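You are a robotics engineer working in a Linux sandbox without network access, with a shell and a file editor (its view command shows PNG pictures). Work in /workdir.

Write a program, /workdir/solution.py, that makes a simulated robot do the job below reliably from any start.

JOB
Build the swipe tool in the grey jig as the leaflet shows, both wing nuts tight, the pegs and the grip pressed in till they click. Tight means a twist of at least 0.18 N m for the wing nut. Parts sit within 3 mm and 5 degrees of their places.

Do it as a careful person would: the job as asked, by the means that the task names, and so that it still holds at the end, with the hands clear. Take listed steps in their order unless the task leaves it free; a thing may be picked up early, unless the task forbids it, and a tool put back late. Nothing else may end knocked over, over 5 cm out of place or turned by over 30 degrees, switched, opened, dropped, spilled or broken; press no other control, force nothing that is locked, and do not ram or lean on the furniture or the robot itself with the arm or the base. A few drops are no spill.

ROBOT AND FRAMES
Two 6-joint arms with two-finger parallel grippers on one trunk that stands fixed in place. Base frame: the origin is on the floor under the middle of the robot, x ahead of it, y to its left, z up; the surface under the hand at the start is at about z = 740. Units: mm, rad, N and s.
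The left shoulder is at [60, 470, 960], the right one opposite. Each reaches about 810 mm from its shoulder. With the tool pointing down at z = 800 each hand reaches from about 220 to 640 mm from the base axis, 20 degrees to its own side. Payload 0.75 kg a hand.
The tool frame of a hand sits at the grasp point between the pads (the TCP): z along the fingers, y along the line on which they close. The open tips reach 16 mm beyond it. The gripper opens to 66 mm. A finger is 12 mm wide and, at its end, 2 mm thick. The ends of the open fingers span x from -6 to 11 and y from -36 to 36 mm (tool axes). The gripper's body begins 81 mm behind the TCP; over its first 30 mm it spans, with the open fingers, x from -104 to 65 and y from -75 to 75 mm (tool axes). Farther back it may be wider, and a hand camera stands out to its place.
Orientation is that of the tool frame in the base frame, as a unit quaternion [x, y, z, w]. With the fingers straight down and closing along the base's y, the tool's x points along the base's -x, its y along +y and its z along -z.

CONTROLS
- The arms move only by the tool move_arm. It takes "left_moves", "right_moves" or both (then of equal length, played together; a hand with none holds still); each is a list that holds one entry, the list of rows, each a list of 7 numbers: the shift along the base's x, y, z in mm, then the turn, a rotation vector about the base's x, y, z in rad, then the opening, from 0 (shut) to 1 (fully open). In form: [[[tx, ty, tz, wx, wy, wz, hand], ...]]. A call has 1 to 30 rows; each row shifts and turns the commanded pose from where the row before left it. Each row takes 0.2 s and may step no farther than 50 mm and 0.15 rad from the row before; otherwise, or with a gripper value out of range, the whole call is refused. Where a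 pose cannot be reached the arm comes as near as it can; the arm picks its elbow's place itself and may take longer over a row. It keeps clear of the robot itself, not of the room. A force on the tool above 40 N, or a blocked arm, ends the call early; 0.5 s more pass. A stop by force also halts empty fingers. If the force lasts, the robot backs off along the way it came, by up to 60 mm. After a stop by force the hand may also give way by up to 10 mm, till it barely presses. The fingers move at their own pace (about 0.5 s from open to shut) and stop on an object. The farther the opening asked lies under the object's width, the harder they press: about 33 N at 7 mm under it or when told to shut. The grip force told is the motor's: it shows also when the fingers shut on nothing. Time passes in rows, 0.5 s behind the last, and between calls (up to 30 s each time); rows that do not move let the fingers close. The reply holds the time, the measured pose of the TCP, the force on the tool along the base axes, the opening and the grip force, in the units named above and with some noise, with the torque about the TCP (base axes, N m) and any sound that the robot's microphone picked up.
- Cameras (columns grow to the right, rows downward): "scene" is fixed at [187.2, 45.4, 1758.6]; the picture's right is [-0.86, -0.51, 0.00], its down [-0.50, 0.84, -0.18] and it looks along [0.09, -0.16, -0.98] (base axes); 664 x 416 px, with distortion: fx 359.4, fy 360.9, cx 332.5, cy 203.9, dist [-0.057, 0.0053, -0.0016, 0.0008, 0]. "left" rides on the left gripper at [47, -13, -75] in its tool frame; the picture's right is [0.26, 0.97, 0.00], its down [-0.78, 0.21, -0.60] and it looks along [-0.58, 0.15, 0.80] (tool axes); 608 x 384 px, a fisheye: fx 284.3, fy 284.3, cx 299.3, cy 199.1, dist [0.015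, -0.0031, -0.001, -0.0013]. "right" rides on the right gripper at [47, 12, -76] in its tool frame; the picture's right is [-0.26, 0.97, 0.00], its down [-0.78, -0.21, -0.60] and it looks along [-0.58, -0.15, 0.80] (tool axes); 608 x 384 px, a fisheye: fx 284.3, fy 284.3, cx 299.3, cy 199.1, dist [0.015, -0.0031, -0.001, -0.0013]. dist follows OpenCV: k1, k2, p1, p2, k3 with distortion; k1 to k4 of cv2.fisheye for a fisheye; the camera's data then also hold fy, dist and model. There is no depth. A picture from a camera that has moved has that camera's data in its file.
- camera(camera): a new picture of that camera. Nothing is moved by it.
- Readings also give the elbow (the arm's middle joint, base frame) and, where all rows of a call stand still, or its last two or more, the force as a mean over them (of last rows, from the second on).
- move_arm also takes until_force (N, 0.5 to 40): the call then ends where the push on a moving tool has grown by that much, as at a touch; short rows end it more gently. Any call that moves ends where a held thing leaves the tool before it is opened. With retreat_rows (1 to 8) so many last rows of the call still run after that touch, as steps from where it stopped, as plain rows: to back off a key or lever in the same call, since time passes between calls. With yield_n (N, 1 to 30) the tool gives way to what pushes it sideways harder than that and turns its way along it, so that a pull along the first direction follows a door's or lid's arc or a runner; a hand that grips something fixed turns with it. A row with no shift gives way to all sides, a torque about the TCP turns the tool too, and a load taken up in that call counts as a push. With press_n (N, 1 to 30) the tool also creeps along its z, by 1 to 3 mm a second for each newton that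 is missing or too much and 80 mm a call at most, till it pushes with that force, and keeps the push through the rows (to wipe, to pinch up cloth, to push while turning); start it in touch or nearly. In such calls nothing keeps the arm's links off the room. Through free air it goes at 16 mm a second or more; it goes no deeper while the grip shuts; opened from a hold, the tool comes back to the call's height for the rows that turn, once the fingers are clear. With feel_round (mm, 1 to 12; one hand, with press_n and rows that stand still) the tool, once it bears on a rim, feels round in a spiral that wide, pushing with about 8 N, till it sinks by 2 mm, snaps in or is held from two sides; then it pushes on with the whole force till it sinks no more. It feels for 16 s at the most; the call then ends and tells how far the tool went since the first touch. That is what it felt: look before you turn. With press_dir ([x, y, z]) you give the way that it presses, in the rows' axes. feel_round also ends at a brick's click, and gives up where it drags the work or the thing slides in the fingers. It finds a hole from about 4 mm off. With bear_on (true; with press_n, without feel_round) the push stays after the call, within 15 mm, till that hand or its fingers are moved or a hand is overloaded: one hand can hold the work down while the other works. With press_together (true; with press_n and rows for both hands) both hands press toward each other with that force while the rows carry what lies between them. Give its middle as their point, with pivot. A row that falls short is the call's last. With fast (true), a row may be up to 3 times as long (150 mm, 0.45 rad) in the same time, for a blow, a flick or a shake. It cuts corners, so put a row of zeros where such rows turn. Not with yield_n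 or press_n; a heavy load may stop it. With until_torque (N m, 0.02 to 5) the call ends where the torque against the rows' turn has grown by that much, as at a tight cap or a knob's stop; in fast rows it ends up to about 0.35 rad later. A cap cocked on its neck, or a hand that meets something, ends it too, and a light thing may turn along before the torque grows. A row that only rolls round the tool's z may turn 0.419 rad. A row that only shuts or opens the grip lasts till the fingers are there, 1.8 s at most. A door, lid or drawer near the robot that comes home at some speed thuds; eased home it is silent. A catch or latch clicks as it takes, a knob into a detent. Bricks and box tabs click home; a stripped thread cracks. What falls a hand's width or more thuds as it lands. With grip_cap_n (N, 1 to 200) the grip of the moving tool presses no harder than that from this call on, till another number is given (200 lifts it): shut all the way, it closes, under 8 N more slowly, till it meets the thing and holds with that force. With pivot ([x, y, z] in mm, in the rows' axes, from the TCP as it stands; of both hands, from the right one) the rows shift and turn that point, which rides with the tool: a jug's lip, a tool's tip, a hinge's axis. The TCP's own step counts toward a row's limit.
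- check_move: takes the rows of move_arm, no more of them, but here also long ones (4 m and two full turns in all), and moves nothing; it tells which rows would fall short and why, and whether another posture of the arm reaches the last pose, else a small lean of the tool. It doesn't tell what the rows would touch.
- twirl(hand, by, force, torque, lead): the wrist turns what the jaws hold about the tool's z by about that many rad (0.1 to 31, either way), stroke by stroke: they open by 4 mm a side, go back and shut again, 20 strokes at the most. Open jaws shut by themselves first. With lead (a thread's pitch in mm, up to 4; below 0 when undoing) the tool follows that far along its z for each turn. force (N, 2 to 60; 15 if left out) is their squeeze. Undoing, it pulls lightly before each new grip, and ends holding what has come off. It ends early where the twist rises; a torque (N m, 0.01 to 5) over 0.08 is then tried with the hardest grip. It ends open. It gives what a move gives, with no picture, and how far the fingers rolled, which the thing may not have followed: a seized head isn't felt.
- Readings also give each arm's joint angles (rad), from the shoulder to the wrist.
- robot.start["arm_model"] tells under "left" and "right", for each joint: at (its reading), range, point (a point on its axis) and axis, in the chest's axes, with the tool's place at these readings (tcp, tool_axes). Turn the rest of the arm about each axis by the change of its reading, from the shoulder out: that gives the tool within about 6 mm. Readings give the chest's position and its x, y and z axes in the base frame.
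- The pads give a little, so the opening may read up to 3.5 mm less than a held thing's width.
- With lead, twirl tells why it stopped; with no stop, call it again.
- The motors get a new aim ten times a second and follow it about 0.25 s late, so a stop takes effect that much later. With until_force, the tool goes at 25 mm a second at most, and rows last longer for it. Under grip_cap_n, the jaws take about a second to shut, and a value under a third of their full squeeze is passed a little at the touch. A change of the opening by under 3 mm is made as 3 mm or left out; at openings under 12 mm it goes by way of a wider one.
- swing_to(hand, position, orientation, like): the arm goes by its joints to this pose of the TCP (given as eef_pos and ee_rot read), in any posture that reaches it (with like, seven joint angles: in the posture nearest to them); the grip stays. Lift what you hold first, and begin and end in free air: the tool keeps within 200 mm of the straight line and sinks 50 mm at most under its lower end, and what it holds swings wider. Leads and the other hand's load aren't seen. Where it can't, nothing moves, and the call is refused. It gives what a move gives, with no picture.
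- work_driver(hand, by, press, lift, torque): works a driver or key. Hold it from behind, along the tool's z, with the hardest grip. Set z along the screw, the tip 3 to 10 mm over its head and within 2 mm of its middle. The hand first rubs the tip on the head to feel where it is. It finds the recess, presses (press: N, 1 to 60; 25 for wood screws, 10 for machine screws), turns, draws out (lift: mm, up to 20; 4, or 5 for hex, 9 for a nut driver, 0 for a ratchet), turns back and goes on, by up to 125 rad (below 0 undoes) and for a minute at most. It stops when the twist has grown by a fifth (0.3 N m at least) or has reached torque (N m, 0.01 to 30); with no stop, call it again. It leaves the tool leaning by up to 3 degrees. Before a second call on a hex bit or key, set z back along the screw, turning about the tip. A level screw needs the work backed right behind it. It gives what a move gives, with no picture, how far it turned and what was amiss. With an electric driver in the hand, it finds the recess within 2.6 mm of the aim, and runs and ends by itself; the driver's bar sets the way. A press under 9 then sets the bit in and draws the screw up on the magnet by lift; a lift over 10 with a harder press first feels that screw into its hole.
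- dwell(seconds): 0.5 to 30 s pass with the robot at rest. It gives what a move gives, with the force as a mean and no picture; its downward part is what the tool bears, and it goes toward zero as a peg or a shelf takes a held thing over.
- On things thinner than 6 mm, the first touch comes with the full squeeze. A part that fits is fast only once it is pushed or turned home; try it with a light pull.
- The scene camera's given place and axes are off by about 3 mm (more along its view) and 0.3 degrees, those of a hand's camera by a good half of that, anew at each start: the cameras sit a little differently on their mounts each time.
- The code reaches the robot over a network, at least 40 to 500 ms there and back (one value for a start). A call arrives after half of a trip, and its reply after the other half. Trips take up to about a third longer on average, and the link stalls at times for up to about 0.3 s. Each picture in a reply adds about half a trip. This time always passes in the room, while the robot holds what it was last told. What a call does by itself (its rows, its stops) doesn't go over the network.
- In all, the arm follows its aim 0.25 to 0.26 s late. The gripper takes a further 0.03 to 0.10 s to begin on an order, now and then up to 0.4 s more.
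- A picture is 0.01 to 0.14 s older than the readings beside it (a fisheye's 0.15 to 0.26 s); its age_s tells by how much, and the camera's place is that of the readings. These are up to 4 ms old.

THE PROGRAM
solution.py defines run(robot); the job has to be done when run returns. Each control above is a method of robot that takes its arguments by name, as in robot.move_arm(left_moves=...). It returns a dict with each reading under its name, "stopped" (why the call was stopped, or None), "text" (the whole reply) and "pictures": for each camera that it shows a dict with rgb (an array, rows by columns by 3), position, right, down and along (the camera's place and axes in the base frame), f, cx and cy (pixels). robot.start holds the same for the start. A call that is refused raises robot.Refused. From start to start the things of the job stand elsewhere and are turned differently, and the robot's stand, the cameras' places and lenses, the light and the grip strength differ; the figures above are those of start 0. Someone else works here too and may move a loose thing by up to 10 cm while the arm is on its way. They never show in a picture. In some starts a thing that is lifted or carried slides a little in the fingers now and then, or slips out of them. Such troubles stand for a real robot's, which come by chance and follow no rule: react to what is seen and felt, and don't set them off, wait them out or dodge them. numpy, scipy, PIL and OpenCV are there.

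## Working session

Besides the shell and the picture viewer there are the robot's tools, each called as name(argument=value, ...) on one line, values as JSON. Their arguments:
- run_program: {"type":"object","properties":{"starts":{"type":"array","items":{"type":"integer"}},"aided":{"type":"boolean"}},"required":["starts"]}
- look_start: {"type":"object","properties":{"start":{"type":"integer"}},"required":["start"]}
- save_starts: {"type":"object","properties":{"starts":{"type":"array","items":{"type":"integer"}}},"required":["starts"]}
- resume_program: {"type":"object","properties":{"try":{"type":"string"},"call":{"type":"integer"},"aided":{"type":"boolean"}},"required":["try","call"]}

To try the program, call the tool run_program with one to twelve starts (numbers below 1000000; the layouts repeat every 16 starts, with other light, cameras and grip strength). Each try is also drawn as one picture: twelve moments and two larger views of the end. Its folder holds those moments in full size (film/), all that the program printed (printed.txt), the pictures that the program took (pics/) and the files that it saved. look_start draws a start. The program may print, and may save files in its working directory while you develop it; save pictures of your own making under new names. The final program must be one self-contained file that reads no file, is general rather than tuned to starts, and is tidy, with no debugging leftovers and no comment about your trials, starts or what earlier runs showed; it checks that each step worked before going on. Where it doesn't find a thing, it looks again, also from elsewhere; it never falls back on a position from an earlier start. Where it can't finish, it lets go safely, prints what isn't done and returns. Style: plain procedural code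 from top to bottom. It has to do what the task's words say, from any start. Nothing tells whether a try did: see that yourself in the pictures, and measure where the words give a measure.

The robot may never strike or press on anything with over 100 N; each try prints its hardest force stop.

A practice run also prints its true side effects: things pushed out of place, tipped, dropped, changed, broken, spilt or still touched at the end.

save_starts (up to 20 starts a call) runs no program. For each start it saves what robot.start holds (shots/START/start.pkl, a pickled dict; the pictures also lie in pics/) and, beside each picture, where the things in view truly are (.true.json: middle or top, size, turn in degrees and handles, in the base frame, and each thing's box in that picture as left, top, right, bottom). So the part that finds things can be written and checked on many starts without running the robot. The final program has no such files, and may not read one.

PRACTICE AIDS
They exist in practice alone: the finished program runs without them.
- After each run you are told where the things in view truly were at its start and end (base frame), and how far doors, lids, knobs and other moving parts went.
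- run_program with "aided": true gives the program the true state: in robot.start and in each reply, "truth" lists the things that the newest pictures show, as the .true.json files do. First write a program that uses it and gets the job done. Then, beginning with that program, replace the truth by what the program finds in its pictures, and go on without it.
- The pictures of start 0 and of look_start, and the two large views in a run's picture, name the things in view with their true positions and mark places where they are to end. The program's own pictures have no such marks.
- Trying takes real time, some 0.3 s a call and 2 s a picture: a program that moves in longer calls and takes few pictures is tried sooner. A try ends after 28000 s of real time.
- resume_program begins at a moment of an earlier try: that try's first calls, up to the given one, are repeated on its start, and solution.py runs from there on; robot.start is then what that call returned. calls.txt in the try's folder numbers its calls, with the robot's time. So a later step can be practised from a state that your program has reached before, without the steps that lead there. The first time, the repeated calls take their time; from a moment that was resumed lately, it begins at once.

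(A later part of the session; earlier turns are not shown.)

```bash
cd /workdir/dev; cat src/42_search.py src/45_find.py
```

```text
# ---------------------------------------------------------------- searching for a shape's pose

GENERATIONS = ((100, 0.35, 1.5), (60, 0.3, 1.5), (40, 0.25, 1.5), (25, 0.2, 1), (18, 0.15, 1), (12, 0.1, 0.6))


def blur(image, sigma):
    return cv2.GaussianBlur(image, (0, 0), sigma)


def brightness(colours):
    return cv2.transform(colours, np.full((1, 3), 1 / 3))


def edge_field(colours, valid, floor=1e-6):
    """Directions of a picture's edges as vectors of twice their angle, alike for faint and strong edges."""
    colours = blur(colours, 0.7)
    level = blur(brightness(colours), 3)[..., None] + 30
    gx, gy = [cv2.Sobel(colours, -1, *way) / level for way in ((1, 0), (0, 1))]
    xx, yy, xy = [cv2.transform(product, np.ones((1, 3))) for product in (gx * gx, gy * gy, gx * gy)]
    power = xx + yy + 0.7 * blur(xx + yy, 2.5) + max(4 * np.median((xx + yy)[valid][::7]), floor)
    return np.dstack([valid * (xx - yy) / power, valid * 2 * xy / power])


def ridges(field, sigma):
    return blur(field, sigma) - blur(field, 2 * sigma + 2)


@lru_cache(24)
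def view_ridges(view, sigma):
    return ridges(edge_field(np.float32(view.rgb), free_pixels(view)), sigma) * free_pixels(view)[..., None]


def agreement(view, sigma, points, tangents):
    """How well edge samples (x, y, z first, in the camera's frame) agree with the edges in the view."""
    column, row = fisheye(view, *points)
    u, v = np.subtract(fisheye(view, *(points + 0.2 * tangents)), (column, row))
    a, b = np.moveaxis(cv2.remap(view_ridges(view, sigma), column, row, cv2.INTER_NEAREST), -1, 0)
    return (a * (v * v - u * u) - 2 * b * u * v) / (u * u + v * v + 1e-9)


def rough_merits(views, shape, broods, sigma, samples=40):
    """Agreement of the shape's outline at broods of like poses, heedless of what hides it."""
    total, counts = 0, 1
    for view in views:
        T = np.float32(inv(view.pose)[:3] @ broods)
        shown = outlining(shape.edges, -(T[:, 0, None, :, 3] @ T[:, 0, :, :3])[:, 0])
        count = shown.sum(1, keepdims=True)
        picks = count.cumsum()[:, None] - count * (np.arange(samples) + 0.5) / samples
        E = np.float32(shape.edges[shown.nonzero()[1][picks.astype(int)], :6]).swapaxes(1, 2)
        T = np.moveaxis(T, 2, 0)
        points, tangents = T[..., :3] @ E[:, :3] + T[..., 3:], T[..., :3] @ E[:, 3:]
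        values = agreement(view, sigma, points.reshape(3, -1, samples), tangents.reshape(3, -1, samples))
        total, counts = total + count * values.mean(1).reshape(broods.shape[:2]), counts + count
    return total / np.sqrt(counts)


def judge(views, shape, found):
    """Adds to a fit how well its visible edges agree with the views: their mean, and a merit."""
    values = [np.zeros(1)]
    for view in views:
        E, T = visible_edges(view, shape, found.pose), inv(view.pose) @ found.pose
        if len(E):
            points, tangents = np.float32([apply(T, E[:, :3]).T, T[:3, :3] @ E[:, 3:6].T])[..., None]
            values.append(agreement(view, 0.6, points, tangents).ravel())
    values = np.concatenate(values)
    found.match, found.merit = values.mean(), values.sum() / np.sqrt(len(values))
    return found


def search(views, shape, guesses, spread, count=12000, odds=lambda poses: 1):
    """Scatters poses round the guesses by the spread (columns of own-frame twists), breeds the best, and fits the
    winners. The odds weigh each pose by how likely it is beforehand."""
    def breed(poses, copies, scale):
        twists = world.dice.normal(size=(len(poses), copies, 6)) @ spread.T * scale
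        return poses[:, None] @ small(twists * (np.arange(copies) > 0)[:, None])

    broods = breed(guesses, count // len(guesses), 1)
    poses, merits = broods.reshape(-1, 4, 4), (rough_merits(views, shape, broods, 1.5) * odds(broods)).ravel()
    for kept, scale, sigma in GENERATIONS:
        broods = breed(poses[merits.argsort()[-kept:]], 30, scale)
        merits = rough_merits(views, shape, broods, sigma) * odds(broods)
        poses, merits = broods[np.arange(kept), merits.argmax(1)], merits.max(1)
    fits = [judge(views, shape, fit(views, shape, T, 0.04 * spread @ spread.T, 6))
            for T in poses[merits.argsort()[-8:]]]
    for found in fits:
        found.merit, found.match = np.multiply((found.merit, found.match), odds(found.pose))
    return max(fits, key=lambda found: found.merit)
# ---------------------------------------------------------------- finding the jig

def grid(low, high, level, scale):
    x, y = np.meshgrid(np.arange(low[0], high[0], scale), np.arange(low[1], high[1], scale))
    return np.stack([x, y, 0 * x + level], -1)


def plan_view(view, points):
    """The view's colours at a grid of points, and where they are valid."""
    uv = np.float32(pixels(view, points))
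    return sample(view.rgb, uv), cv2.remap(np.uint8(free_pixels(view)), uv, None, cv2.INTER_NEAREST) > 0


@lru_cache(64)
def free_pixels(view):
    """Mask of the pixels that the hand's own fingers leave free."""
    mask = np.uint8(in_frame(view, np.dstack(np.indices(view.rgb.shape[:2])[::-1]), 0))
    for shape, T, _ in finger_covers(view):
        for solid in shape.solids:
            dense = np.vstack([solid + (np.roll(solid, k, 0) - solid) * s
                               for k in range(1, len(solid)) for s in (0, 0.25, 0.5)])
            cv2.fillConvexPoly(mask, cv2.convexHull(pixels(view, apply(T, dense)).round().astype(np.int32)), 0)
    return cv2.erode(mask, np.ones((7, 7), np.uint8)) > 0


def balanced(colours, valid):
    """Colours relative to the white of the table top."""
    some = colours[valid][::5]
    return colours / np.median(some[some.sum(1) >= np.percentile(some.sum(1), 70)], 0)


def stencil(solids, yaw, half, scale):
    image = np.zeros((2 * half + 1,) * 2, np.float32)
    for solid in solids:
        corners = (solid @ turn(Z, yaw).T)[:, :2] / scale + half
        cv2.fillConvexPoly(image, cv2.convexHull(corners.round().astype(np.int32)), 1)
    return image


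def spot_jig(view):
    """Looks for the wooden T on its grey plate anywhere in a view, and calibrates on it."""
    low, scale = np.array([150, -500]), 4
    colours, valid = plan_view(view, grid(low, (850, 500), TABLE + 18, scale))
    if valid.sum() < 500:
        return False
    r, g, b = np.moveaxis(balanced(colours, valid), -1, 0)
    warmth = (r - b) / (r + b + 0.05)
    wood = np.clip((warmth - 0.1) / 0.1, 0, 1) * valid
    grey = np.clip((0.8 - g) / 0.1, 0, 1) * np.clip((g - 0.2) / 0.1, 0, 1) * (valid - wood)
    guesses = []
    for yaw in range(0, 360, 6):
        paddle, plate = stencil(PADDLE.solids[:2], yaw, 52, scale), stencil(JIG.solids[:1], yaw, 52, scale)
        plate = (plate - paddle).clip(0)
        merit = cv2.filter2D((wood - grey).astype(np.float32), -1, paddle / paddle.sum() - plate / plate.sum(),
                             borderType=cv2.BORDER_CONSTANT)
        guesses.append((merit.max(), yaw, *(low + scale * np.array(cv2.minMaxLoc(merit)[3]))))
    view.covers = finger_covers(view)
    fits = [fit([view], PADDLE, pose(turn(Z, yaw), (x, y, TABLE - JIG_FOOT)), np.diag([12] * 3 + [0.08] * 3) ** 2, 20)
            for _, yaw, x, y in sorted(guesses)[-3:]]
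    fits = [fit([view], PADDLE, found.pose, np.diag([2] * 3 + [0.02] * 3) ** 2, 20) for found in fits]
    found = max(fits, key=lambda found: found.count * found.share)
    view.log.append((sorted(guesses)[-1], found.count, found.share))  # DBG
    if found.count < 90 or found.share < 0.75:
        return False
    if not world.jig_found:
        world.state[JIG_STATES] = *found.pose[:2, 3], TABLE - JIG_FOOT, np.radians(bearing(found.pose[:, 0]))
    used = absorb(view, PADDLE, found)
    world.jig_found |= used
    return used
```

```bash
cd /workdir/dev; cat src/36_parts.py src/37_hand.py src/50_move.py src/55_survey.py
```

```text
def rounded(x, y, z, corner):
    """Points of a slab with rounded upright corners."""
    centres = box((x[0] + corner, x[1] - corner), (y[0] + corner, y[1] - corner), z)
    return np.vstack([circle(centre, corner * 1.01, 16) for centre in centres])


def strip_shape(x, thickness, key, crease=180):
    """Origin: on the underside, midway between the holes; the length runs along y."""
    edges = [hull_edges(rounded(x, (-65, 65), (0, thickness), 3), 2.5, crease, key=key)]
    edges += [hole((0, STUD * s, thickness), 3.45) for s in (-1, 1)]
    return make_shape([box((x[0] + 0.9, x[1] - 0.9), (-64.1, 64.1), (0, thickness))], np.vstack(edges))


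def nut_shape():
    """Origin: middle of the underside; the wings stand along y."""
    profile = ((5.5, 1.4), (13.6, 5.5), (16, 12.3), (15.1, 18), (10.1, 18), (5.5, 8.1))
    solids = [np.array([(x, y * s, z) for y, z in profile for x in (-1.4, 1.4)]) for s in (-1, 1)]
    solids.append(post(0, 0, 6.85, 0, 8.1))
    edges = [hull_edges(points, crease=70) for points in solids]
    edges += [hole((0, 0, 8.1), 3.2, (1, 0, 0)), hole((0, 0, 0), 3.2, (1, 0, 0), -Z)]
    return make_shape(solids, np.vstack(edges))


def peg_shape():
    """Origin: where the pin leaves the body; the pin points down."""
    solids = [np.vstack([post(0, 0, 7, 0, 21.5), circle((0, 0, 23.3), 6.25), circle((0, 0, 24.05), 4.4)]),
              np.vstack([post(0, 0, 2.9, -6.5, 0), circle((0, 0, -7.6), 1.9)])]
    return make_shape(solids, np.vstack([hull_edges(points, crease=70) for points in solids]))


def grip_shape():
    """Origin: middle of the underside; the length runs along x."""
    body = np.vstack([rounded((inset - 48, 48 - inset), (inset - 13, 13 - inset), (z, 14 - z), 4 - inset)
                      for z, inset in ((-0.1, 3), (1.1, 1.1), (3, 0))])
    solids = [body, post(-32, 0, 2.7, -8, 0), post(32, 0, 2.7, -8, 0)]
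    return make_shape(solids, np.vstack([hull_edges(points, 2, key=(-1.5, 0.75, 0.75)) for points in solids]))


SHEET = strip_shape((-12, 44), 2, (1, -1.2, 0.2))
RUBBER = strip_shape((-10, 10), 3, (-1, 0, 0))
BAR = strip_shape((-11, 11), 6, (0, 0, 0), 70)
NUT, PEG, GRIP = nut_shape(), peg_shape(), grip_shape()


def furniture_shape(solids, unseen=()):
    return make_shape([*solids, *unseen], np.vstack([hull_edges(points, 4, 60) for points in solids]))


def leaflet_shape():
    """Origin: middle of the board's foot; the room behind the board counts as filled."""
    edges = [edge((0, -210, 2), (0, 210, 2), -X, (-X, -X), step=4)]
    edges += [edge((0, y, 0), (0, y, 200), np.sign(y) * Y, (-X, -X), step=4) for y in (-210, 210)]
    return make_shape([box((0.5, 400), (-209.5, 209.5), (0, 335))], np.vstack(edges))


LEAFLET = leaflet_shape()
BLOCK = furniture_shape([box((-90, 90), (-62, 62), (0, 14))],
                        [post(*p, 2.5, 14, 21) for p in box((-60, 60), (-33, 33), (0,))[:, :2]])
REST = furniture_shape([box((-60, 60), (-82, 82), (0, 4))]
                       + [box((43 * s, 53 * s), (-82, 82), (4, 20)) for s in (-1, 1)])
# ---------------------------------------------------------------- the hand's own shape

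FINGER_SECTIONS = np.array([(-58, -28, 30, 6, 29), (-43, -28, 30, 5, 29), (-35, -22, 22, 4.5, 26),
                            (-20, -16, 18, 3.3, 20.5), (0, -7, 13, 1.8, 10), (15.7, -2, 9, 0.6, 2)])


def finger_section(z, across=2):
    """Points round one finger at the depth z; y counts outwards from the opening."""
    x0, x1, y0, y1 = [np.interp(z, FINGER_SECTIONS[:, 0], column) for column in FINGER_SECTIONS.T[1:]]
    return box(np.linspace(x0, x1, across), (y0, y1), (z,))


FINGER = make_shape([np.vstack([finger_section(z) for z in depths])
                     for depths in ((15.7, 0, -20, -35), (-35, -43, -58))])
FINGER_POINTS = np.vstack([finger_section(z, 3) for z in (15.7, 11.5, 7, 3, -2, -8, -14, -20, -28, -36, -45, -58)])
BODY_POINTS = np.vstack([box((-22, 22), np.linspace(-75, 75, 7), (-75, -110)), box((40, 63), (-26, 0, 26), (-72, -105)),
                         box((-104, -80, -55), (-27, 27), (-100, -140)), circle((0, 0, -150), 45, 8),
                         circle((0, 0, -200), 50, 8), circle((0, 0, -245), 40, 8)])


def finger_poses(T, width):
    return [T @ np.diag([1.0, s, 1, 1]) @ shift(0, width / 2, 0) for s in (1, -1)]


def finger_covers(view):
    return [(FINGER, T, 1.2) for T in finger_poses(view.tool, view.width)]


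def covers(view):
    """Everything known that can hide something in a view."""
    things = [(thing.shape, where(thing), 1) for thing in world.parts + world.furniture if thing.shape is not BACKDROP]
    return finger_covers(view) + [(PADDLE, paddle_pose(), 1), (JIG, jig_pose(), 0)] + things
# ---------------------------------------------------------------- getting about without collisions

TABLE_TOP = make_shape([box((-2000, 2000), (-2000, 2000), (TABLE - 500, TABLE))])
ROBOT_STAND = make_shape([box((-2000, 170), (-2000, 2000), (0, 870))])


def where(part):
    return tool(part.holder) @ part.in_hand if part.holder else part.pose


def middle(part):
    return apply(where(part), part.kind.middle)


def fixtures():
    jig = [(JIG, jig_pose()), (PLATE, jig_pose()), (PADDLE, paddle_pose())] if world.jig_found else []
    return jig + [(thing.shape, thing.pose) for thing in world.furniture]


def obstacles(but=None):
    parts = [(part.shape, part.pose) for part in world.parts if not part.holder and part is not but]
    return [(TABLE_TOP, np.eye(4)), (ROBOT_STAND, np.eye(4))] + fixtures() + parts


def distance(points, things):
    """Distance of each point from the nearest box of the things, up to 40 mm."""
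    flat = np.ascontiguousarray(points.reshape(-1, 3).T, np.float32)
    result = np.full(flat.shape[1], 40.0)
    for shape, T in things:
        local = np.float32(T[:3, :3].T) @ (flat - np.float32(T[:3, 3:]))
        for centre, half in np.float32(shape.boxes)[..., None]:
            beyond = abs(local - centre) - half
            near = np.flatnonzero(beyond.max(0) < 40)
            beyond = beyond[:, near]
            apart = np.linalg.norm(beyond.clip(0), axis=0) + beyond.max(0).clip(None, 0)
            result[near] = np.minimum(result[near], apart)
    return result.reshape(points.shape[:-1])


def clearance(tools, opening, things, load=np.zeros((0, 3))):
    """Room to spare round the hand, and the points of its load, at each of the tool poses."""
    points = np.vstack([FINGER_POINTS, FINGER_POINTS * (1, -1, 1), BODY_POINTS, load])
    side = np.r_[np.repeat([0.5, -0.5], len(FINGER_POINTS)), np.zeros(len(BODY_POINTS) + len(load))]
    need = 0.05 * (FINGERTIP[2] - points[:, 2]) * (np.arange(len(points)) < len(points) - len(load))
    points = points + (np.reshape(opening, (-1, 1)) * side)[..., None] * Y
    return (distance(points @ tools[:, :3, :3].swapaxes(1, 2) + tools[:, None, :3, 3], things) - need).min(1)


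def way_out(T):
    """Upwards within the plane of the pads."""
    return unit(Z - T[..., 2, 1:2] * T[..., :3, 1])


def ease(arm, tools, openings, things):
    """How comfortably the arm takes each tool pose, at all its openings, and gets there from above.
    Below zero it cannot."""
    above = tools.copy()
    above[:, :3, 3] += 35 * way_out(tools)
    result = 40 * np.minimum(reach(arm, tools), reach(arm, above) + 0.05)
    result[(result < 0) | (tools[:, 2, 2] > -0.48)] = -np.inf
    for opening in (openings + np.zeros((len(tools), 1))).T:
        open_ones = np.flatnonzero(result > -10)
        for chunk in np.split(open_ones, range(1000, len(open_ones), 1000)) if len(open_ones) else ():
            result[chunk] = np.minimum(result[chunk], 2 * clearance(tools[chunk], opening[chunk], things))
    return result


def load_points(arm):
    """Points of the held part, and of the circle that it may sweep if it dangles."""
    if not arm.held:
        return np.zeros((0, 3))
    swept = PAD + arm.held.dangle * spins(15, Y)[:, :3, 0]
    return np.vstack([apply(arm.held.in_hand, arm.held.shape.edges[::4, :3]), swept])


def find_way(arm, T):
    """Joint angles that swing the arm to the tool pose T, raised and drawn in as far as is needed."""
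    start, goal, things, best = true_angles(arm), angles_for(arm, T), obstacles(), (-10, None)
    for lift, pull in ((0, 0), (0.06, 0), (0.14, 0), (0.14, 0.3), (0.28, 0), (0.28, 0.4), (0.4, 0.8), (0.1, 0.8)):
        detour = np.array([0, -lift - 0.6 * pull, pull, 0, 0, 0])
        stops = [start, start + detour, goal + detour, goal] if lift else [start, goal]
        path = np.vstack([sweep(a, b) for a, b in zip(stops, stops[1:])])
        room = clearance(np.array([tool_at(arm, a) for a in [start, *path]]), arm.width, things, load_points(arm))
        spare = room.min() - min(14, room[0] - 0.5, room[-1] - 0.5)
        if len(room) > 8:
            spare = min(spare, room[3:-3].min() - 14)
        if spare > best[0]:
            best = spare, path
        if spare >= 0:
            break
    return best[1]


def travel(arm, T, aside=False):
    """Brings the tool to T, with the other arm out of the way."""
    for other in world.arms:
        if other is not arm and not other.parked and not aside:
            park(other)
    path = find_way(arm, T)
    if path is None:
        raise Failed(f"the {arm.name} arm finds no free way")
    arm.bias, arm.landings, arm.parked = np.zeros(6), 0, aside
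    drive(arm, path)


def back_out(arm, length=35):
    T = tool(arm)
    drive(arm, line(arm, T, shift(*way_out(T) * length) @ T, 12), learn=False)


def gaze(arm, point, R, away):
    """Tool pose of orientation R whose camera has the point in the free part of its picture."""
    lens = lens_in_hand(arm)
    return pose(R, point - R @ apply(lens, away * unit(np.array([0, -0.3, 1]))))


def park(arm):
    travel(arm, pose(facing(0), (330, arm.side * 450, 980)), aside=True)


def outward(arm, point):
    return bearing(point - arm.shoulder)
# ---------------------------------------------------------------- looking round

CALIBRATION_VIEWS = ((-40, 25, 0, 200), (-90, 10, 20, 180), (-150, -30, 0, 180), (150, -25, -10, 170),
                     (80, 10, -25, 170), (10, 45, 0, 160), (0, 0, 0, 150), (-20, 25, 25, 150))
BACKDROP = make_shape([box((0, 400), (-700, 700), (0, 330))])


def nearest_arm(point):
    return min(world.arms, key=lambda arm: np.linalg.norm(point[:3] - arm.shoulder))


def look_from(arm, tools):
    """Takes a picture from the first of the tool poses that is comfortable; None if there is none."""
    set_fingers(arm, FULL_OPEN)
    fine = ease(arm, np.array(tools), arm.width, obstacles() + [(TABLE_TOP, shift(0, 0, 28))]) > 2
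    for T in np.array(tools)[fine][:2]:
        if find_way(arm, T) is not None:
            travel(arm, T)
            return look(arm)
    return None


def find_jig(arm):
    """Brings the jig into two pictures, without trusting the arm's readings yet."""
    places = [(430, 0), (430, 150 * arm.side), (560, 0), (430, -150 * arm.side), (330, 0), (560, 200 * arm.side)]
    sightings = 0
    for k, place in enumerate(places):
        point = apply(jig_pose(), (-45, 0, 0)) if world.jig_found else np.r_[place, TABLE]
        view = look_from(arm, [gaze(arm, point, facing(outward(arm, point) + 25 * (k % 2), lean), 290 - 50 * sightings)
                               for lean in (15, 25, 35)])
        if view and spot_jig(view):
            sightings += 1
            world.furniture = [Record(shape=BACKDROP, pose=jig_pose() @ shift(60, 0, JIG_FOOT) @ spin(Y, 36))]
        if sightings == 2:
            arm.oriented = True
            return
    raise Failed(f"the {arm.name} camera does not find the jig with the paddle in it")


def calibrate_arm(arm):
    """Pictures of the jig from all sides show how the arm's readings are off."""
    find_jig(arm)
    for yaw, lean, roll, away in CALIBRATION_VIEWS:
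        point = apply(jig_pose(), (-45, 0, 0))
        T = gaze(arm, point, facing(outward(arm, point) + yaw, lean, roll), away)
        inward = unit((arm.shoulder - point) * (1, 1, 0))
        world.views += filter(None, [look_from(arm, [shift(*inward * back) @ T for back in range(0, 130, 10)])])


def survey(centre, spacing, columns):
    """Pictures from above of a grid of points on the table, three deep and so many to each side."""
    world.layers = {}
    for arm in world.arms[::-1]:
        for column in range(-columns, columns + 1):
            for row in (-1, 0, 1)[::1 if column % 2 else -1]:
                point = np.array([centre[0] + spacing * row, centre[1] + spacing * column * arm.side, TABLE])
                if nearest_arm(point) is arm and abs(point[1]) < 600:
                    tools = [gaze(arm, point, facing(outward(arm, point), lean), 140 + 0.65 * spacing)
                             for lean in range(-15, 40, 10)]
                    world.views += filter(None, [look_from(arm, tools)])


def close_ups(arm, point, away=115, yaws=(0, -65, 65)):
    """Pictures of a point from several sides."""
    views = [look_from(arm, [gaze(arm, point, facing(outward(arm, point) + yaw * share, lean), away + more)
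                             for more in (0, 14, 35, 70) for share in (1, 0.6, 0.3)
                             for lean in (10, 20, 0, 30, 40, -10)])
             for yaw in yaws]
    return [view for view in views if view]
```

```bash
cd /workdir/dev; cat src/60_grasp.py src/61_seats.py src/65_plan.py src/68_thumb.py
```

```text
# ---------------------------------------------------------------- ways to hold each kind of part

def grasp_at(point, heading, lean, depth=4.2):
    """Tool pose, in a part's frame, that has the point between the pads, so deep behind their tips."""
    R = facing(heading, lean)
    return pose(R, point - R @ (FINGERTIP - depth * Z))


def reaching(point, heading, lean, below):
    """Such a grasp whose lowest corner reaches so far below the point."""
    return grasp_at(point, heading, lean, (below - 5 * abs(np.sin(np.radians(lean)))) / np.cos(np.radians(lean)))


def make_grasps(rows):
    """Rows of tool pose, width between the pads, and cost."""
    poses, widths, costs = map(np.array, zip(*rows))
    return Record(poses=poses, widths=widths, costs=costs)


def strip_grasps(shape, heft):
    """By the long edges; off the middle the weight twists the grip, and on a flat top little edge is left."""
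    (x, _, z), (half, _, _) = shape.boxes[0]
    return make_grasps((reaching((x, y, z), heading, lean, z + under), 2 * half + 1.8,
                        heft * abs(y) + (under < 0) * 8 / z + abs(lean) / 100)
                       for y in (0, -12, 12, -26, 26, -38, 38) for heading in (90, -90) for lean in range(-45, 56, 5)
                       for under in (4.5, -0.4))


def all_round(point, width):
    """Grasps that close along one line, from every side round it."""
    return [(grasp_at(point, heading, lean), width, 0) for heading in (0, 180) for lean in range(-180, 180, 5)]


def grip_grasps():
    """By the flanks from above or below, or by the top and between the pins where it lies on a flank."""
    return make_grasps((shift(0, 0, 7) @ spin(X, roll) @ reaching((x, 0, 0), heading, lean, below),
                        14 if roll % 180 else 26, abs(x) / 10 + abs(lean) / 50 + (5 - below) / 3)
                       for roll in (0, 90, 180, 270) for x in ([0] if roll else (0, -20, 20, -34, 34))
                       for heading in (0, 180) for lean in range(-50, 51, 10) for below in (4, 1.5))


def make_kind(name, shape, stands_out, levels, rests, lies=(), twins=(np.eye(4),), grasps=None, force=200, tips=(),
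              centre=None):
    """Stands_out: a measure that is high on it in pictures. Levels: heights at which its outline is sought.
    Rests: how it lies on a flat top, the handiest way first; tips: slants from which it falls back to that.
    Lies: how else it may be found. Twins: turns that leave it looking the same."""
    points = np.vstack(shape.solids)
    seen = shape.edges[:, :3]
    centre = (seen.min(0) + seen.max(0)) / 2 if centre is None else np.array(centre)
    levers = np.sqrt((np.cross((seen - centre)[:, None], np.eye(3)) ** 2).sum(2).mean(0))
    return Record(name=name, shape=shape, stands_out=stands_out, levels=levels, grasps=grasps, force=force,
                  points=points, middle=centre, levers=levers, long=np.ptp(seen, axis=0).max() > 60,
                  along=np.eye(3)[levers.argmin()], rests=rests, tips=[np.eye(4), *tips],
                  lies=np.array([*rests, *lies]) @ shift(*-centre),
                  twins=shift(*centre) @ np.array(twins) @ shift(*-centre))


def plain(kind, T):
    """The twin of a pose that is most like the kind's resting poses."""
    twins = T @ kind.twins
    return twins[np.argmax(2 * twins[:, 2, 2] - twins[:, 2, 0])]


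def spins(step, axis=Z):
    return np.array([spin(axis, degrees) for degrees in range(0, 360, step)])


def tinted(hue, tolerance, radius, darkest=0.2, brightest=3):
    """A measure of how much of a colour lies round each point of a picture."""
    def measure(colours):
        level = colours.mean(-1)
        off = np.linalg.norm(colours / (3 * level[..., None] + 1e-6) - np.divide(hue, sum(hue)), axis=-1)
        return blur(np.float32(np.exp(-0.5 * (off / tolerance) ** 2) * (level > darkest) * (level < brightest)), radius)
    return measure


def relief(colours):
    """Brightness of small uncoloured spots against their surroundings."""
    light = (100 * np.log(colours.mean(-1).clip(0.08, 2)) + 180).clip(0, 255).astype(np.uint8)
    return (np.float32(light) - cv2.medianBlur(light, 25)).clip(-25, 25) * tinted((1, 1, 1), 0.06, 0.3)(colours)


def glinting(colours):
    return blur(abs(relief(colours)), 4.5)


def light_in_shade(colours):
    return blur(relief(colours).clip(0), 3) * blur(-relief(colours).clip(None, 0), 6)


UPRIGHT, LYING = np.eye(4), spin(Y, 90)
LEAFLET_KIND = make_kind("leaflet", LEAFLET, tinted((1, 1, 1), 0.05, 10), [7], [spin(Y, 36)])
LEAFLET_KIND.lies = np.array([shift(0, 0, -7) @ spin(Y, 36)])
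BLOCK_KIND = make_kind("parts block", BLOCK, tinted((1, 0.8, 0.55), 0.05, 25), [14], [UPRIGHT])
SHEET_KIND = make_kind("sheet", SHEET, tinted((1, 0.33, 0.6), 0.1, 8), [7, 21], [UPRIGHT], [], spins(180, X),
                       strip_grasps(SHEET, 0.08), 10)
RUBBER_KIND = make_kind("rubber strip", RUBBER, tinted((1, 1, 1), 0.06, 4, 0, 0.36), [7, 21], [UPRIGHT], [],
                        spins(180, X), strip_grasps(RUBBER, 0.05), 15)
BAR_KIND = make_kind("clamp bar", BAR, tinted((1, 1, 1), 0.07, 4, 0.36), [7, 28], [UPRIGHT], [], spins(180, X),
                     strip_grasps(BAR, 0.25))
NUT_KIND = make_kind("wing nut", NUT, glinting, range(7, 36, 7), [UPRIGHT, LYING], [spin(Y, 65), spin(Y, 115)],
                     spins(180), make_grasps(all_round((0, 0, 13), 32)), 20,
                     tips=[spin(Y, tip) for tip in (-20, 20, -34, 34)])
PEG_KIND = make_kind("peg", PEG, light_in_shade, range(7, 36, 7), [LYING],
                     [spin(Y, tip) for tip in (0, 70, 110, 180)], spins(2), make_grasps(all_round((0, 0, 14), 14)),
                     centre=(0, 0, 11))
GRIP_KIND = make_kind("grip", GRIP, tinted((0.33, 1, 1), 0.09, 6, 0.15), [14, 28], [UPRIGHT],
                      [spin(X, tip) for tip in (-35, 35, -90, 90, 180)], spins(180), grip_grasps(),
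                      tips=[spin(axis, tip * way) for axis, tip in ((X, 34), (X, 56), (Y, 80)) for way in (-1, 1)],
                      centre=(0, 0, 7))
# ---------------------------------------------------------------- the leaflet's steps

def make_seat(name, kind, place, entry, release, turns, anchors=((0, 0, 0),), snaps=False):
    """Place: in the paddle's frame. Entry, release: heights at which the part first touches, and is let go.
    Turns: ways round that it may go in. Anchors: points of the part that have to match the paddle."""
    return Record(name=name, kind=kind, place=shift(*place), entry=entry, release=release, anchors=anchors, snaps=snaps,
                  goals=shift(*place[:2], release) @ turns)


HOLES = ((0, -STUD, 0), (0, STUD, 0))
SEATS = [make_seat("sheet", SHEET_KIND, (0, 0, 0), STUD_TOP, 8, np.array([spin(Y, -tip) for tip in (0, 3, 6)]),
                   (*HOLES, (30, 0, 0))),
         make_seat("rubber strip", RUBBER_KIND, (0, 0, 2), STUD_TOP, 10, spins(180), HOLES),
         make_seat("clamp bar", BAR_KIND, (0, 0, 5), STUD_TOP, 13, spins(180), HOLES),
         make_seat("first wing nut", NUT_KIND, (0, -STUD, 11), STUD_TOP, 18, spins(10)),
         make_seat("second wing nut", NUT_KIND, (0, STUD, 11), STUD_TOP, 18, spins(10)),
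         make_seat("first peg", PEG_KIND, (0, -PEG_HOLE, 0), 7.6, 2, spins(10), snaps=True),
         make_seat("second peg", PEG_KIND, (0, PEG_HOLE, 0), 7.6, 2, spins(10), snaps=True),
         make_seat("grip", GRIP_KIND, (np.mean(GRIP_HOLES), 0, 0), 8, 2, spins(180), ((-32, 0, 0), (32, 0, 0)), True)]


def anchor_places(part, seat):
    return apply(inv(paddle_pose()) @ where(part), seat.anchors)


def height(part, seat):
    return anchor_places(part, seat)[:, 2].max()


def engaged(part, seat):
    """Whether the part is on its studs or in its holes, if not yet home."""
    off = np.linalg.norm((anchor_places(part, seat)[:, None] - apply(seat.place, seat.anchors))[..., :2], axis=-1)
    highest = seat.entry - 1.2 if seat.snaps else seat.release + 3.5
    return off.min(1).max() < 6 and height(part, seat) < highest and where(part)[2, 2] > 0.9
# ---------------------------------------------------------------- planning a part's way to its seat

def hold_costs(arm, part, places, grasps, room, graze=0.0):
    """Cost of holding the part at each place by each grasp, with the fingers shut on it, and opened by so much room."""
    tools = places[:, None] @ grasps.poses
    openings = np.tile(np.minimum(grasps.widths[:, None] + (0, room), FULL_OPEN), (len(places), 1))
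    comfort = ease(arm, tools.reshape(-1, 4, 4), openings, obstacles(part)).reshape(tools.shape[:2])
    cost = 3 / (1 + comfort.clip(0)) - 2 * comfort.clip(None, 0) + 3 * abs(tools[..., 2, 1])
    cost += 4 * (1 + tools[..., 2, 2]) ** 2
    for T in world.misses:
        cost += 4 * np.exp(-(((tools - T) * (2, 2, 2, 0.07)) ** 2).sum((2, 3)))
    return np.where(comfort > -graze, cost, np.inf)


def either_hand(part, *question):
    return np.array([hold_costs(arm, part, *question) for arm in world.arms])


def best_few(grasps, costs, count):
    """The grasps of least cost for either hand, and those costs."""
    few = costs.min((0, 1)).argsort()[:np.clip((costs.min((0, 1)) < 100).sum(), 1, count)]
    return Record(poses=grasps.poses[few], widths=grasps.widths[few]), costs[..., few]


def grounded(kind, T):
    """An attitude as a pose that has the kind's middle over the origin, and its lowest point at zero."""
    return shift(*-apply(T, kind.middle)[:2], -apply(T, kind.points)[:, 2].min()) @ T


def staging_spots(part, attitude):
    """Free spots to lay the part down between two grasps: on the jig, or on the table round it."""
    spots = [(x, y, PLATE_TOP) for x in (-70, -100) for y in (-62, 62)]
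    spots += [(x, y, JIG_FOOT) for x in (-120, -40) for y in (-170, 170)]
    if np.ptp(part.kind.points[:, 1]) > 100:
        spots.append((-90, 0, 0))
    spots = jig_pose() @ np.array([shift(*spot) @ spin(Z, yaw) for spot in spots for yaw in range(0, 360, 15)])
    places = spots @ grounded(part.kind, attitude)
    points = part.kind.shape.edges[::4, :3] @ places[:, :3, :3].swapaxes(1, 2) + places[:, None, :3, 3]
    room = distance(points + 6 * Z, obstacles(part)).min(1)
    return spots[room >= min(5, room.max())]


def staging_places(part, attitude):
    return staging_spots(part, attitude) @ grounded(part.kind, attitude)


def purchase(part, grasps):
    """For each grasp, how far the widest of what lies between the fingers is well within the pads' outline (0 to 1)."""
    points = np.float32(part.shape.edges[::1 + len(part.shape.edges) // 400, :3])
    x, y, z = np.moveaxis((points - np.float32(grasps[:, None, :3, 3])) @ np.float32(grasps[:, :3, :3]), -1, 0)
    x0, x1 = [np.interp(z, FINGER_SECTIONS[:, 0], FINGER_SECTIONS[:, k]) for k in (1, 2)]
    inside = np.minimum(FINGERTIP[2] - z, np.minimum(x - x0, x1 - x))
    spans = np.array([np.where(inside > margin, y, -99).max(1) - np.where(inside > margin, y, 99).min(1)
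                      for margin in (-3, 0, 1.5, 3)]).clip(0)
    return spans[1:].mean(0) / (spans[0] + 1e-6)


def loose_grasps(part):
    """Grasps from any side and at any depth, which leave it to the part to settle between the pads."""
    points, centre, axes = apply(part.pose, part.kind.points), apply(part.pose, part.kind.middle), part.pose[:3, :3].T
    low, top, rows = points[:, 2].min(), points[:, 2].max(), []
    for skew in range(0, 360, 10):
        heading = bearing(axes[abs(axes[:, 2]).argmin()]) + skew
        along, across = turn(Z, heading).T[:2]
        width, length = 2 * abs((points - centre) @ across).max(), np.ptp(points @ along)
        rows += [(inv(part.pose) @ reaching(centre + side * along, heading, lean, centre[2] - level), width,
                  1.5 + abs(wrap(skew, 90)) / 25 + abs(lean) / 30 + abs(side) / 8 + (level - low) / 5
                  + 100 * (width > 60))
                 for lean in range(-40, 51, 10) for side in length * np.array([0, -0.2, 0.2, -0.4, 0.4])
                 for level in np.arange(low + 0.8, max(top - 7, low + 1), 3.5) if width < 60 or skew == 0]
    grasps = make_grasps(rows)
    grasps.costs += 15 * (1 - purchase(part, grasps.poses))
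    return grasps


def slants(places):
    """Cost of each place's slant, against the most upright one."""
    slant = np.linalg.norm(places[:, 2, :2], axis=1, keepdims=True)
    return 40 * (slant - slant.min())


def best_place(arm, places):
    """The place that suits the way in which the arm's part now sits in the fingers."""
    hold = make_grasps([(inv(arm.held.in_hand), arm.width, 0)])
    costs = hold_costs(arm, arm.held, places, hold, 6, 2) + slants(places)
    if costs.min() == np.inf:
        raise Failed(f"the {arm.held.kind.name} sits badly in the fingers")
    return places[costs.argmin()]


def cheapest(costs, places, grasps, **marks):
    """The move of least cost from a table by arm, place and grasp."""
    a, place, g = np.unravel_index(costs.argmin(), costs.shape)
    return Record(cost=costs.min(), arm=world.arms[a], place=places[place], grasp=grasps.poses[g],
                  width=grasps.widths[g], **marks)


def plan(part, goals):
    """Next move: straight to a goal if one grasp serves for it, else to a place from where one does."""
    kind = part.kind
    start = either_hand(part, part.pose[None], kind.grasps, 10, 1) + kind.grasps.costs
    if kind is NUT_KIND and part.pose[2, 2] < 0.8:
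        start += np.inf  # a lying nut rolls between the pads, so it is stood up first
    finish = either_hand(part, goals, kind.grasps, 6) + slants(goals)
    moves = [cheapest(start + finish, goals, kind.grasps, final=True, loose=False)]
    if moves[0].cost > 5:
        loose = loose_grasps(part)
        takes = [(*best_few(kind.grasps, start, 300), False),
                 (*best_few(loose, either_hand(part, part.pose[None], loose, 6, 4) + loose.costs, 80), True)]
        last, finish = best_few(kind.grasps, finish.min(1, keepdims=True) + kind.grasps.costs, 30)
        for attitude, tips, toll in ((kind.rests[0], kind.tips, 2.5), (part.pose, kind.tips[:1], 7)):
            spots = staging_spots(part, attitude)
            onward = (either_hand(part, spots @ grounded(kind, attitude), last, 10, 1) + finish).min((0, 2))
            onward = np.minimum(onward, world.dice.uniform(14, 18, len(spots)))  # chance decides among dead ends
            for tip in tips:
                places, risk = spots @ grounded(kind, tip @ attitude), angle(tip[:3, 2], Z) / 25
                moves += [cheapest(start + either_hand(part, places, grasps, 10, 2) + onward[:, None] + risk + toll,
                                   places, grasps, final=False, loose=is_loose) for grasps, start, is_loose in takes]
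    return min(moves, key=lambda move: move.cost)
# ---------------------------------------------------------------- working with the shut fingertips

THUMB = FINGERTIP + 5 * X
THUMB_WAYS = make_grasps((pose(facing(heading, lean)) @ shift(*-THUMB), 0, lean / 30)
                         for heading in range(0, 360, 10) for lean in range(10, 56, 5))


def set_thumb(part, move):
    """Sets the corner of the shut fingertips down on the part, at the move's place."""
    if move.cost > 100:
        raise Failed(f"no hand gets at the {part.kind.name}")
    arm, T = move.arm, move.place @ move.grasp
    print(stamp(), 'thumb', arm.name[0], f'cost {move.cost:.1f} lean {angle(T[:3, 2], -Z):.0f} q2 {angles_for(arm, T)[2]:.2f}')  # DBG
    set_fingers(arm, 30)
    travel(arm, raised(T, 20))
    look(arm)
    set_fingers(arm, 0, rows=5)
    poise(arm, T, THUMB, 0.8)
    feel_down(arm, 10)
    print('   at top', vec(apply(tool(arm), THUMB) - move.place[:3, 3]))  # DBG


def plan_draw(part):
    """The cheapest straight and free way to draw a part, by its top or by a hole: to where a hand can take it,
    or at least nearer."""
    kind, moves = part.kind, [Record(cost=np.inf)]
    outline, axis = apply(part.pose, kind.shape.edges[:, :3]), part.pose[:3, :3] @ kind.along
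    for way in (jig_pose() @ spins(30))[:, :3, 0]:
        hook = middle(part) + STUD * kind.long * np.sign(axis @ way) * axis
        hook[2] = outline[np.linalg.norm((outline - hook)[:, :2], axis=1) < 12, 2].max(initial=hook[2])
        for length in range(20, 181, 20):
            if distance(outline + length * way + 3 * Z, obstacles(part)).min() < -2:
                break
            ends, goal = np.array([shift(*hook), shift(*hook + length * way)]), shift(*length * way) @ part.pose
            remote = np.linalg.norm(goal[:3, 3] - nearest_arm(goal[:3, 3]).shoulder) / 15
            onward = (either_hand(part, goal[None], kind.grasps, 10) + kind.grasps.costs).min(initial=remote)
            costs = either_hand(part, ends, THUMB_WAYS, 30).sum(1, keepdims=True) + abs(THUMB_WAYS.costs - 1.3)
            moves.append(cheapest(costs + onward + length / 100, ends, THUMB_WAYS, draw=length * way))
    return min(moves, key=lambda move: move.cost)


def draw_clear(part):
    """Draws a part that no hand can take out into the open."""
    move = plan_draw(part)
    set_thumb(part, move)
    arm, T = move.arm, raised(tool(move.arm), -9)
    drive(arm, np.vstack([angles_for(arm, T), line(arm, T, shift(*move.draw) @ T, 6)]), learn=False)
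    print('   drawn', vec(move.draw, 0), vec((tool(arm) - T)[:3, 3], 0), vec(world.reply[arm.name + '_wrist_force'], 0))  # DBG
    back_out(arm)
```

```bash
cd /workdir/dev; cat src/70_carry.py src/75_insert.py src/90_main.py
```

```text
# ---------------------------------------------------------------- picking up and putting down

HOVER = 16.0


def scatter(T, across, up, tilt, yaw):
    """Spread of a pose as columns of own-frame twists, from its spreads in the base frame (mm, degrees)."""
    return np.kron(np.eye(2), T[:3, :3].T) * np.r_[across, across, up, np.radians([tilt, tilt, yaw])]


def doubt(T, *spreads):
    return scatter(T, *spreads) @ scatter(T, *spreads).T


def refit(view, shape, guess, narrow, wide):
    """Fits a shape in one view: within the narrow spread of the guess, unless it has clearly shifted farther."""
    near = judge([view], shape, fit([view], shape, guess, narrow @ narrow.T))
    far = search([view], shape, guess[None], wide, 6000)
    near.shifted, far.shifted = False, True
    apart = np.subtract(*[pixels(view, apply(found.pose, shape.edges[:, :3])) for found in (near, far)])
    better = far.merit > 1.2 * near.merit + 0.25 and far.share > max(near.share - 0.1, 0.65)
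    return far if better and np.linalg.norm(apart, axis=1).mean() > 3.5 else near


def see_in_hand(arm):
    """Finds how the held part sits in the fingers, from the hand's own picture."""
    part, view = arm.held, look(arm)
    about_pads = adjoint(inv(part.grasped) @ shift(*PAD))
    wobble, swing = (0.15, 0.2) if part.kind is NUT_KIND else (0.015, 0.1 if part.kind.long else 0.04)
    found = refit(view, part.shape, view.tool @ part.grasped, about_pads * (0.7, 0.5, 0.7, 0.015, 0.04, 0.015),
                  about_pads * (2.5, 0.4, 2.5, wobble, swing, wobble))
    report_hand(part, view, found)  # DBG
    part.in_hand = inv(view.tool) @ found.pose
    if found.shifted:
        part.grasped, part.slid = part.in_hand, True


def grasp(part, move):
    """Closes the fingers on the part, after a last look at it from just above."""
    arm, up = move.arm, way_out(part.pose @ move.grasp)
    world.misses.append(part.pose @ move.grasp)
    set_fingers(arm, move.width + (7 if move.loose else 11))
    travel(arm, shift(*up * (HOVER + 14)) @ part.pose @ move.grasp)
    land(arm, shift(*up * HOVER) @ part.pose @ move.grasp, tolerance=2, tries=2)
    view = look(arm)
    found = refit(view, part.shape, part.pose, scatter(part.pose, 0.8, 0.5, 1, 1.5), scatter(part.pose, 3, 0.3, 0.5, 4))
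    report_hover(part, view, found)  # DBG
    if found.match < (0.18 if found.shifted else 0.06):
        world.blanks.append(middle(part))
        raise Failed(f"the {part.kind.name} is not where it was")
    part.pose = found.pose
    T = part.pose @ move.grasp
    land(arm, shift(*up * HOVER) @ T, tolerance=0.8, tries=4)
    afloat = np.clip(distance(apply(part.pose, part.kind.points), obstacles(part)).min(), 0, 2)
    sink(arm, (tool(arm) - T)[:3, 3] @ up + 1.5 + afloat * (not part.kind.long), 8, up)
    print('   at grasp', gap(tool(arm), T) * [1, 1, 1, 57, 57, 57])  # DBG
    width = set_fingers(arm, 0, part.kind.force, rows=7)
    print('   width', width, 'of', round(move.width, 1))  # DBG
    if width < 1:
        world.blanks.append(middle(part))
    if width < (1 if part.kind is NUT_KIND else 10) or not move.loose and not -4.5 < width - move.width < 2:
        raise Failed(f"the fingers have not got the {part.kind.name} properly")
    world.misses.pop()
    part.grasped, part.holder, arm.held = inv(tool(arm)) @ part.pose, arm, part
    part.grasped[1, 3] = inv(move.grasp)[1, 3]
    part.in_hand, part.slid = part.grasped, False
    radius = np.linalg.norm(apply(part.in_hand, part.kind.points) - PAD, axis=1).max()
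    part.dangle = radius if move.loose and part.kind.long else 0


def take(part, goals):
    """Picks the part up for its next move towards the goals."""
    move = plan(part, goals)
    if move.cost < 100 and move.arm is not part.seen_by and locate(part, move.arm):
        move = plan(part, goals)
    if move.cost > 100:
        draw_clear(part)
        raise Failed(f"no hand could take the {part.kind.name} where it lay")
    report_plan(part, move)  # DBG
    grasp(part, move)
    back_out(move.arm, 35 + part.dangle)
    if not move.loose:
        see_in_hand(move.arm)
    return move


def let_go(arm):
    part = arm.held
    if part:
        fallen = shift(*(where(part) - part.pose)[:2, 3], 0) @ part.pose
        part.pose, part.holder, arm.held = plain(part.kind, where(part) if arm.width > 1 else fallen), None, None
    set_fingers(arm, arm.width + 11)
    back_out(arm)


def put_down(arm, place):
    """Lowers the held part at the place until it rests, and lets go."""
    part = arm.held
    T = place @ inv(part.in_hand)
    travel(arm, raised(T, 30 + part.dangle))
    land(arm, raised(T, 10), tolerance=1.5, tries=3)
    sink(arm, (where(part) - place)[2, 3] - 1)
    feel_down(arm, 12)
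    sink(arm, -2)
    print('   put', gap(where(part), place) * [1, 1, 1, 57, 57, 57])  # DBG
    let_go(arm)


def recover():
    """After a mishap: lays down what is still held, and gets the hands open and up."""
    for arm in world.arms:
        part = arm.held
        send(arm, [arm.command] * 4)
        if part and not any(seat.kind is part.kind and engaged(part, seat) for seat in SEATS):
            for attitude in (part.pose, where(part)):
                if arm.held and arm.width > 1:
                    with suppress(Failed):
                        back_out(arm)
                        put_down(arm, best_place(arm, staging_places(part, attitude)))
        if not arm.parked:
            let_go(arm)
# ---------------------------------------------------------------- getting a part into its seat

NUDGES = ((0, 0), (0, 0), (0.8, 0), (-0.8, 0), (0, 0.7), (0, -0.7), (0, 0), (1.6, 0), (-1.6, 0))


def push(arm, part, seat, drag=np.zeros(3)):
    """Presses the part down, ever harder, unless it stands on a rim; then takes most of the load off.
    Drag: how far to draw it sideways meanwhile. Tells whether the part has gone into its holes."""
    def moved():
        return apply(tool(arm), origin) - start

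    def entered():
        return level + moved()[2] < seat.entry - 1.5

    base, level, start, fix, hardest = arm.command, height(part, seat), where(part)[:3, 3], np.zeros(3), 0
    origin, give = apply(inv(tool(arm)), start), jacobian(arm, apply(tool(arm), PAD))[2] / JOINT_STIFFNESS
    with suppress(Failed):
        for force in range(4, 41, 4):
            aside = drag * min(force / 16, 1)
            send(arm, [nominal_pose(arm, nominal_angles(arm, shift(*fix + aside) @ base) - force * give)] * 2)
            fix = np.r_[np.clip(fix - 0.4 * (moved() - aside), -2, 2)[:2], moved()[2]]
            felt = world.reply[arm.name + "_wrist_force"]
            load, hardest = np.linalg.norm(felt), max(hardest, felt[2])
            report_push(arm, force, moved() - aside + level * Z)  # DBG
            done = force >= 20 and load > 22 and "snap" in world.heard
            if done or force >= 16 and not entered() or hardest > 30 or load > 37:
                break
    inside = entered()
    if inside:
        part.pose, part.fast = paddle_pose() @ seat.place, part.fast or hardest > 25 and not arm.held
        part.in_hand = inv(tool(arm)) @ part.pose
    arm.way = np.zeros(6)
    send(arm, [nominal_pose(arm, arm.reading + trailing(arm, arm.reading) - 3 * give)] * 2)
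    return inside


def line_up(arm, seat, nudge):
    """Brings the held part to just above its seat, on the shoulder's arc through it.
    The nudge counts along and across the camera's view."""
    def over(room):
        return paddle_pose() @ raised(goal, seat.entry + room - seat.release) @ inv(part.in_hand)

    part, goal = arm.held, inv(paddle_pose()) @ best_place(arm, paddle_pose() @ seat.goals)
    travel(arm, over(20))
    see_in_hand(arm)
    tip = apply(part.in_hand, (0, 0, -seat.entry * seat.snaps))
    land(arm, over(6), tip, 1, tries=3)
    see_in_hand(arm)
    if part.slid and not part.kind.long:
        raise Failed(f"the {part.kind.name} has slid in the fingers")
    sight = bearing((where(part) - tool(arm) @ lens_in_hand(arm))[:3, 3])
    poise(arm, shift(*turn(Z, sight) @ (*nudge, 0)) @ over(0), tip, 0.6 if seat.snaps else 0.4)
    report_over(arm, seat, nudge, arm.error)  # DBG


def slips_on(arm, seat):
    """Lowers the held part down its studs, unless it stands on their tops."""
    part = arm.held
    if not feel_down(arm, height(part, seat) - seat.entry + 3):
        return False
    sink(arm, 2)
    see_in_hand(arm)
    report_over(arm, seat, 'down', 0)  # DBG
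    if height(part, seat) > seat.entry - 3:
        return False
    sink(arm, max(height(part, seat) - seat.release, 0) + 1)
    return True


def presses_in(arm, seat):
    feel_down(arm, height(arm.held, seat) - seat.entry + 1.5)
    return height(arm.held, seat) < seat.entry + 1.2 and push(arm, arm.held, seat)


def insert(arm, seat):
    """Lowers the held part onto its studs or presses it into its holes, and lets go."""
    for nudge in NUDGES:
        line_up(arm, seat, nudge)
        if presses_in(arm, seat) if seat.snaps else slips_on(arm, seat):
            report_over(arm, seat, 'release', 0)  # DBG
            return let_go(arm)
        back_out(arm, 20)
    raise Failed(f"the {seat.name} does not go in")


def press_again(part, seat):
    """Presses a part that is in its holes home with the shut fingertips, drawing its top over its pins."""
    places = shift(*apply(part.pose, part.kind.points.max(0) * Z))[None]
    move = cheapest(either_hand(part, places, THUMB_WAYS, 30) + THUMB_WAYS.costs, places, THUMB_WAYS)
    set_thumb(part, move)
    push(move.arm, part, seat, (apply(part.pose, -4 * Z) - move.place[:3, 3]) * (1, 1, 0))
    back_out(move.arm)
# ---------------------------------------------------------------- the job

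def clear_the_way():
    """Moves one small part from where the sheet would shut it in; tells whether none is left there."""
    for part in world.parts:
        if not part.kind.long and distance(apply(part.pose, part.kind.points), [(SHEET, paddle_pose())]).min() < 35:
            part = confirm(part)
            move = take(part, staging_places(part, part.kind.rests[0]))
            put_down(move.arm, move.place)
            return False
    return True


def fill(seat):
    """Looks how far a seat's part has got and takes it one step farther; tells whether it is home."""
    loose = [part for part in world.parts if part.kind is seat.kind and part.seat in (None, seat)]
    target = apply(paddle_pose(), seat.place[:3, 3])
    part = confirm(min(loose, key=lambda part: np.linalg.norm(middle(part) - target))) if loose else hunt(seat.kind)
    snap, pop = world.heard.rfind("snap"), world.heard.rfind("pop")
    if seat.snaps and snap != pop:
        part.fast = snap > pop
    part.seat, world.heard = None, ""
    report_state(part, seat)  # DBG
    upright = angle(part.pose[:3, 2], Z) < {PEG_KIND.name: 3.5, GRIP_KIND.name: 6}.get(seat.kind.name, 12)
    home = part.fast and upright and height(part, seat) < seat.place[2, 3] + 1.8
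    if not engaged(part, seat):
        part.fast = False
        move = take(part, paddle_pose() @ seat.goals)
        if move.final:
            insert(move.arm, seat)
        else:
            put_down(move.arm, move.place)
    elif seat.snaps and not home:
        press_again(part, seat)
    elif seat.kind is NUT_KIND and not home:
        tighten(part, seat)
    else:
        yaw = bearing((inv(paddle_pose()) @ part.pose)[:, 0]) if seat.kind is NUT_KIND else 0
        part.seat, part.pose = seat, paddle_pose() @ seat.place @ spin(Z, yaw)
    return part.seat is seat


def persist(step, *arguments):
    """Repeats a step until it tells that it is done, tidying up after each mishap."""
    world.misses, mishaps, untidy = [], 0, False
    for _ in range(30):
        try:
            if untidy:
                recover()
            untidy = False
            checkpoint(f'c{world.robot.calls}')  # DBG
            if step(*arguments):
                return
        except Failed as trouble:
            mishaps, untidy = mishaps + 1, True
            if mishaps > 12:
                raise
            print(f"Trying again: {trouble}.")
    raise Failed("a part keeps coming to lie wrongly")


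def run(robot):
    vars(world).update(robot=robot, jig_found=False, parts=[], furniture=[], views=[], misses=[], blanks=[], heard="")
    start_calibration()
    world.arms = [make_arm(name, index, robot.start) for index, name in enumerate(("left", "right"))]
    try:
        for arm in world.arms:
            calibrate_arm(arm)
        pin_jig()
        take_stock()
        persist(clear_the_way)
        for seat in SEATS + SEATS[-3:-1]:  # the pegs are checked once more at the end
            persist(fill, seat)
        print("The swipe tool is built.")
    except (Failed, robot.Refused) as trouble:
        undone = [seat.name for seat in SEATS if not any(part.seat is seat for part in world.parts)]
        print(f"Given up: {trouble}. Not done: {', '.join(undone)}.")
    try:
        recover()
        for arm in world.arms:
            park(arm)
    except (Failed, robot.Refused) as trouble:
        print(f"The hands may not be clear: {trouble}.")
```

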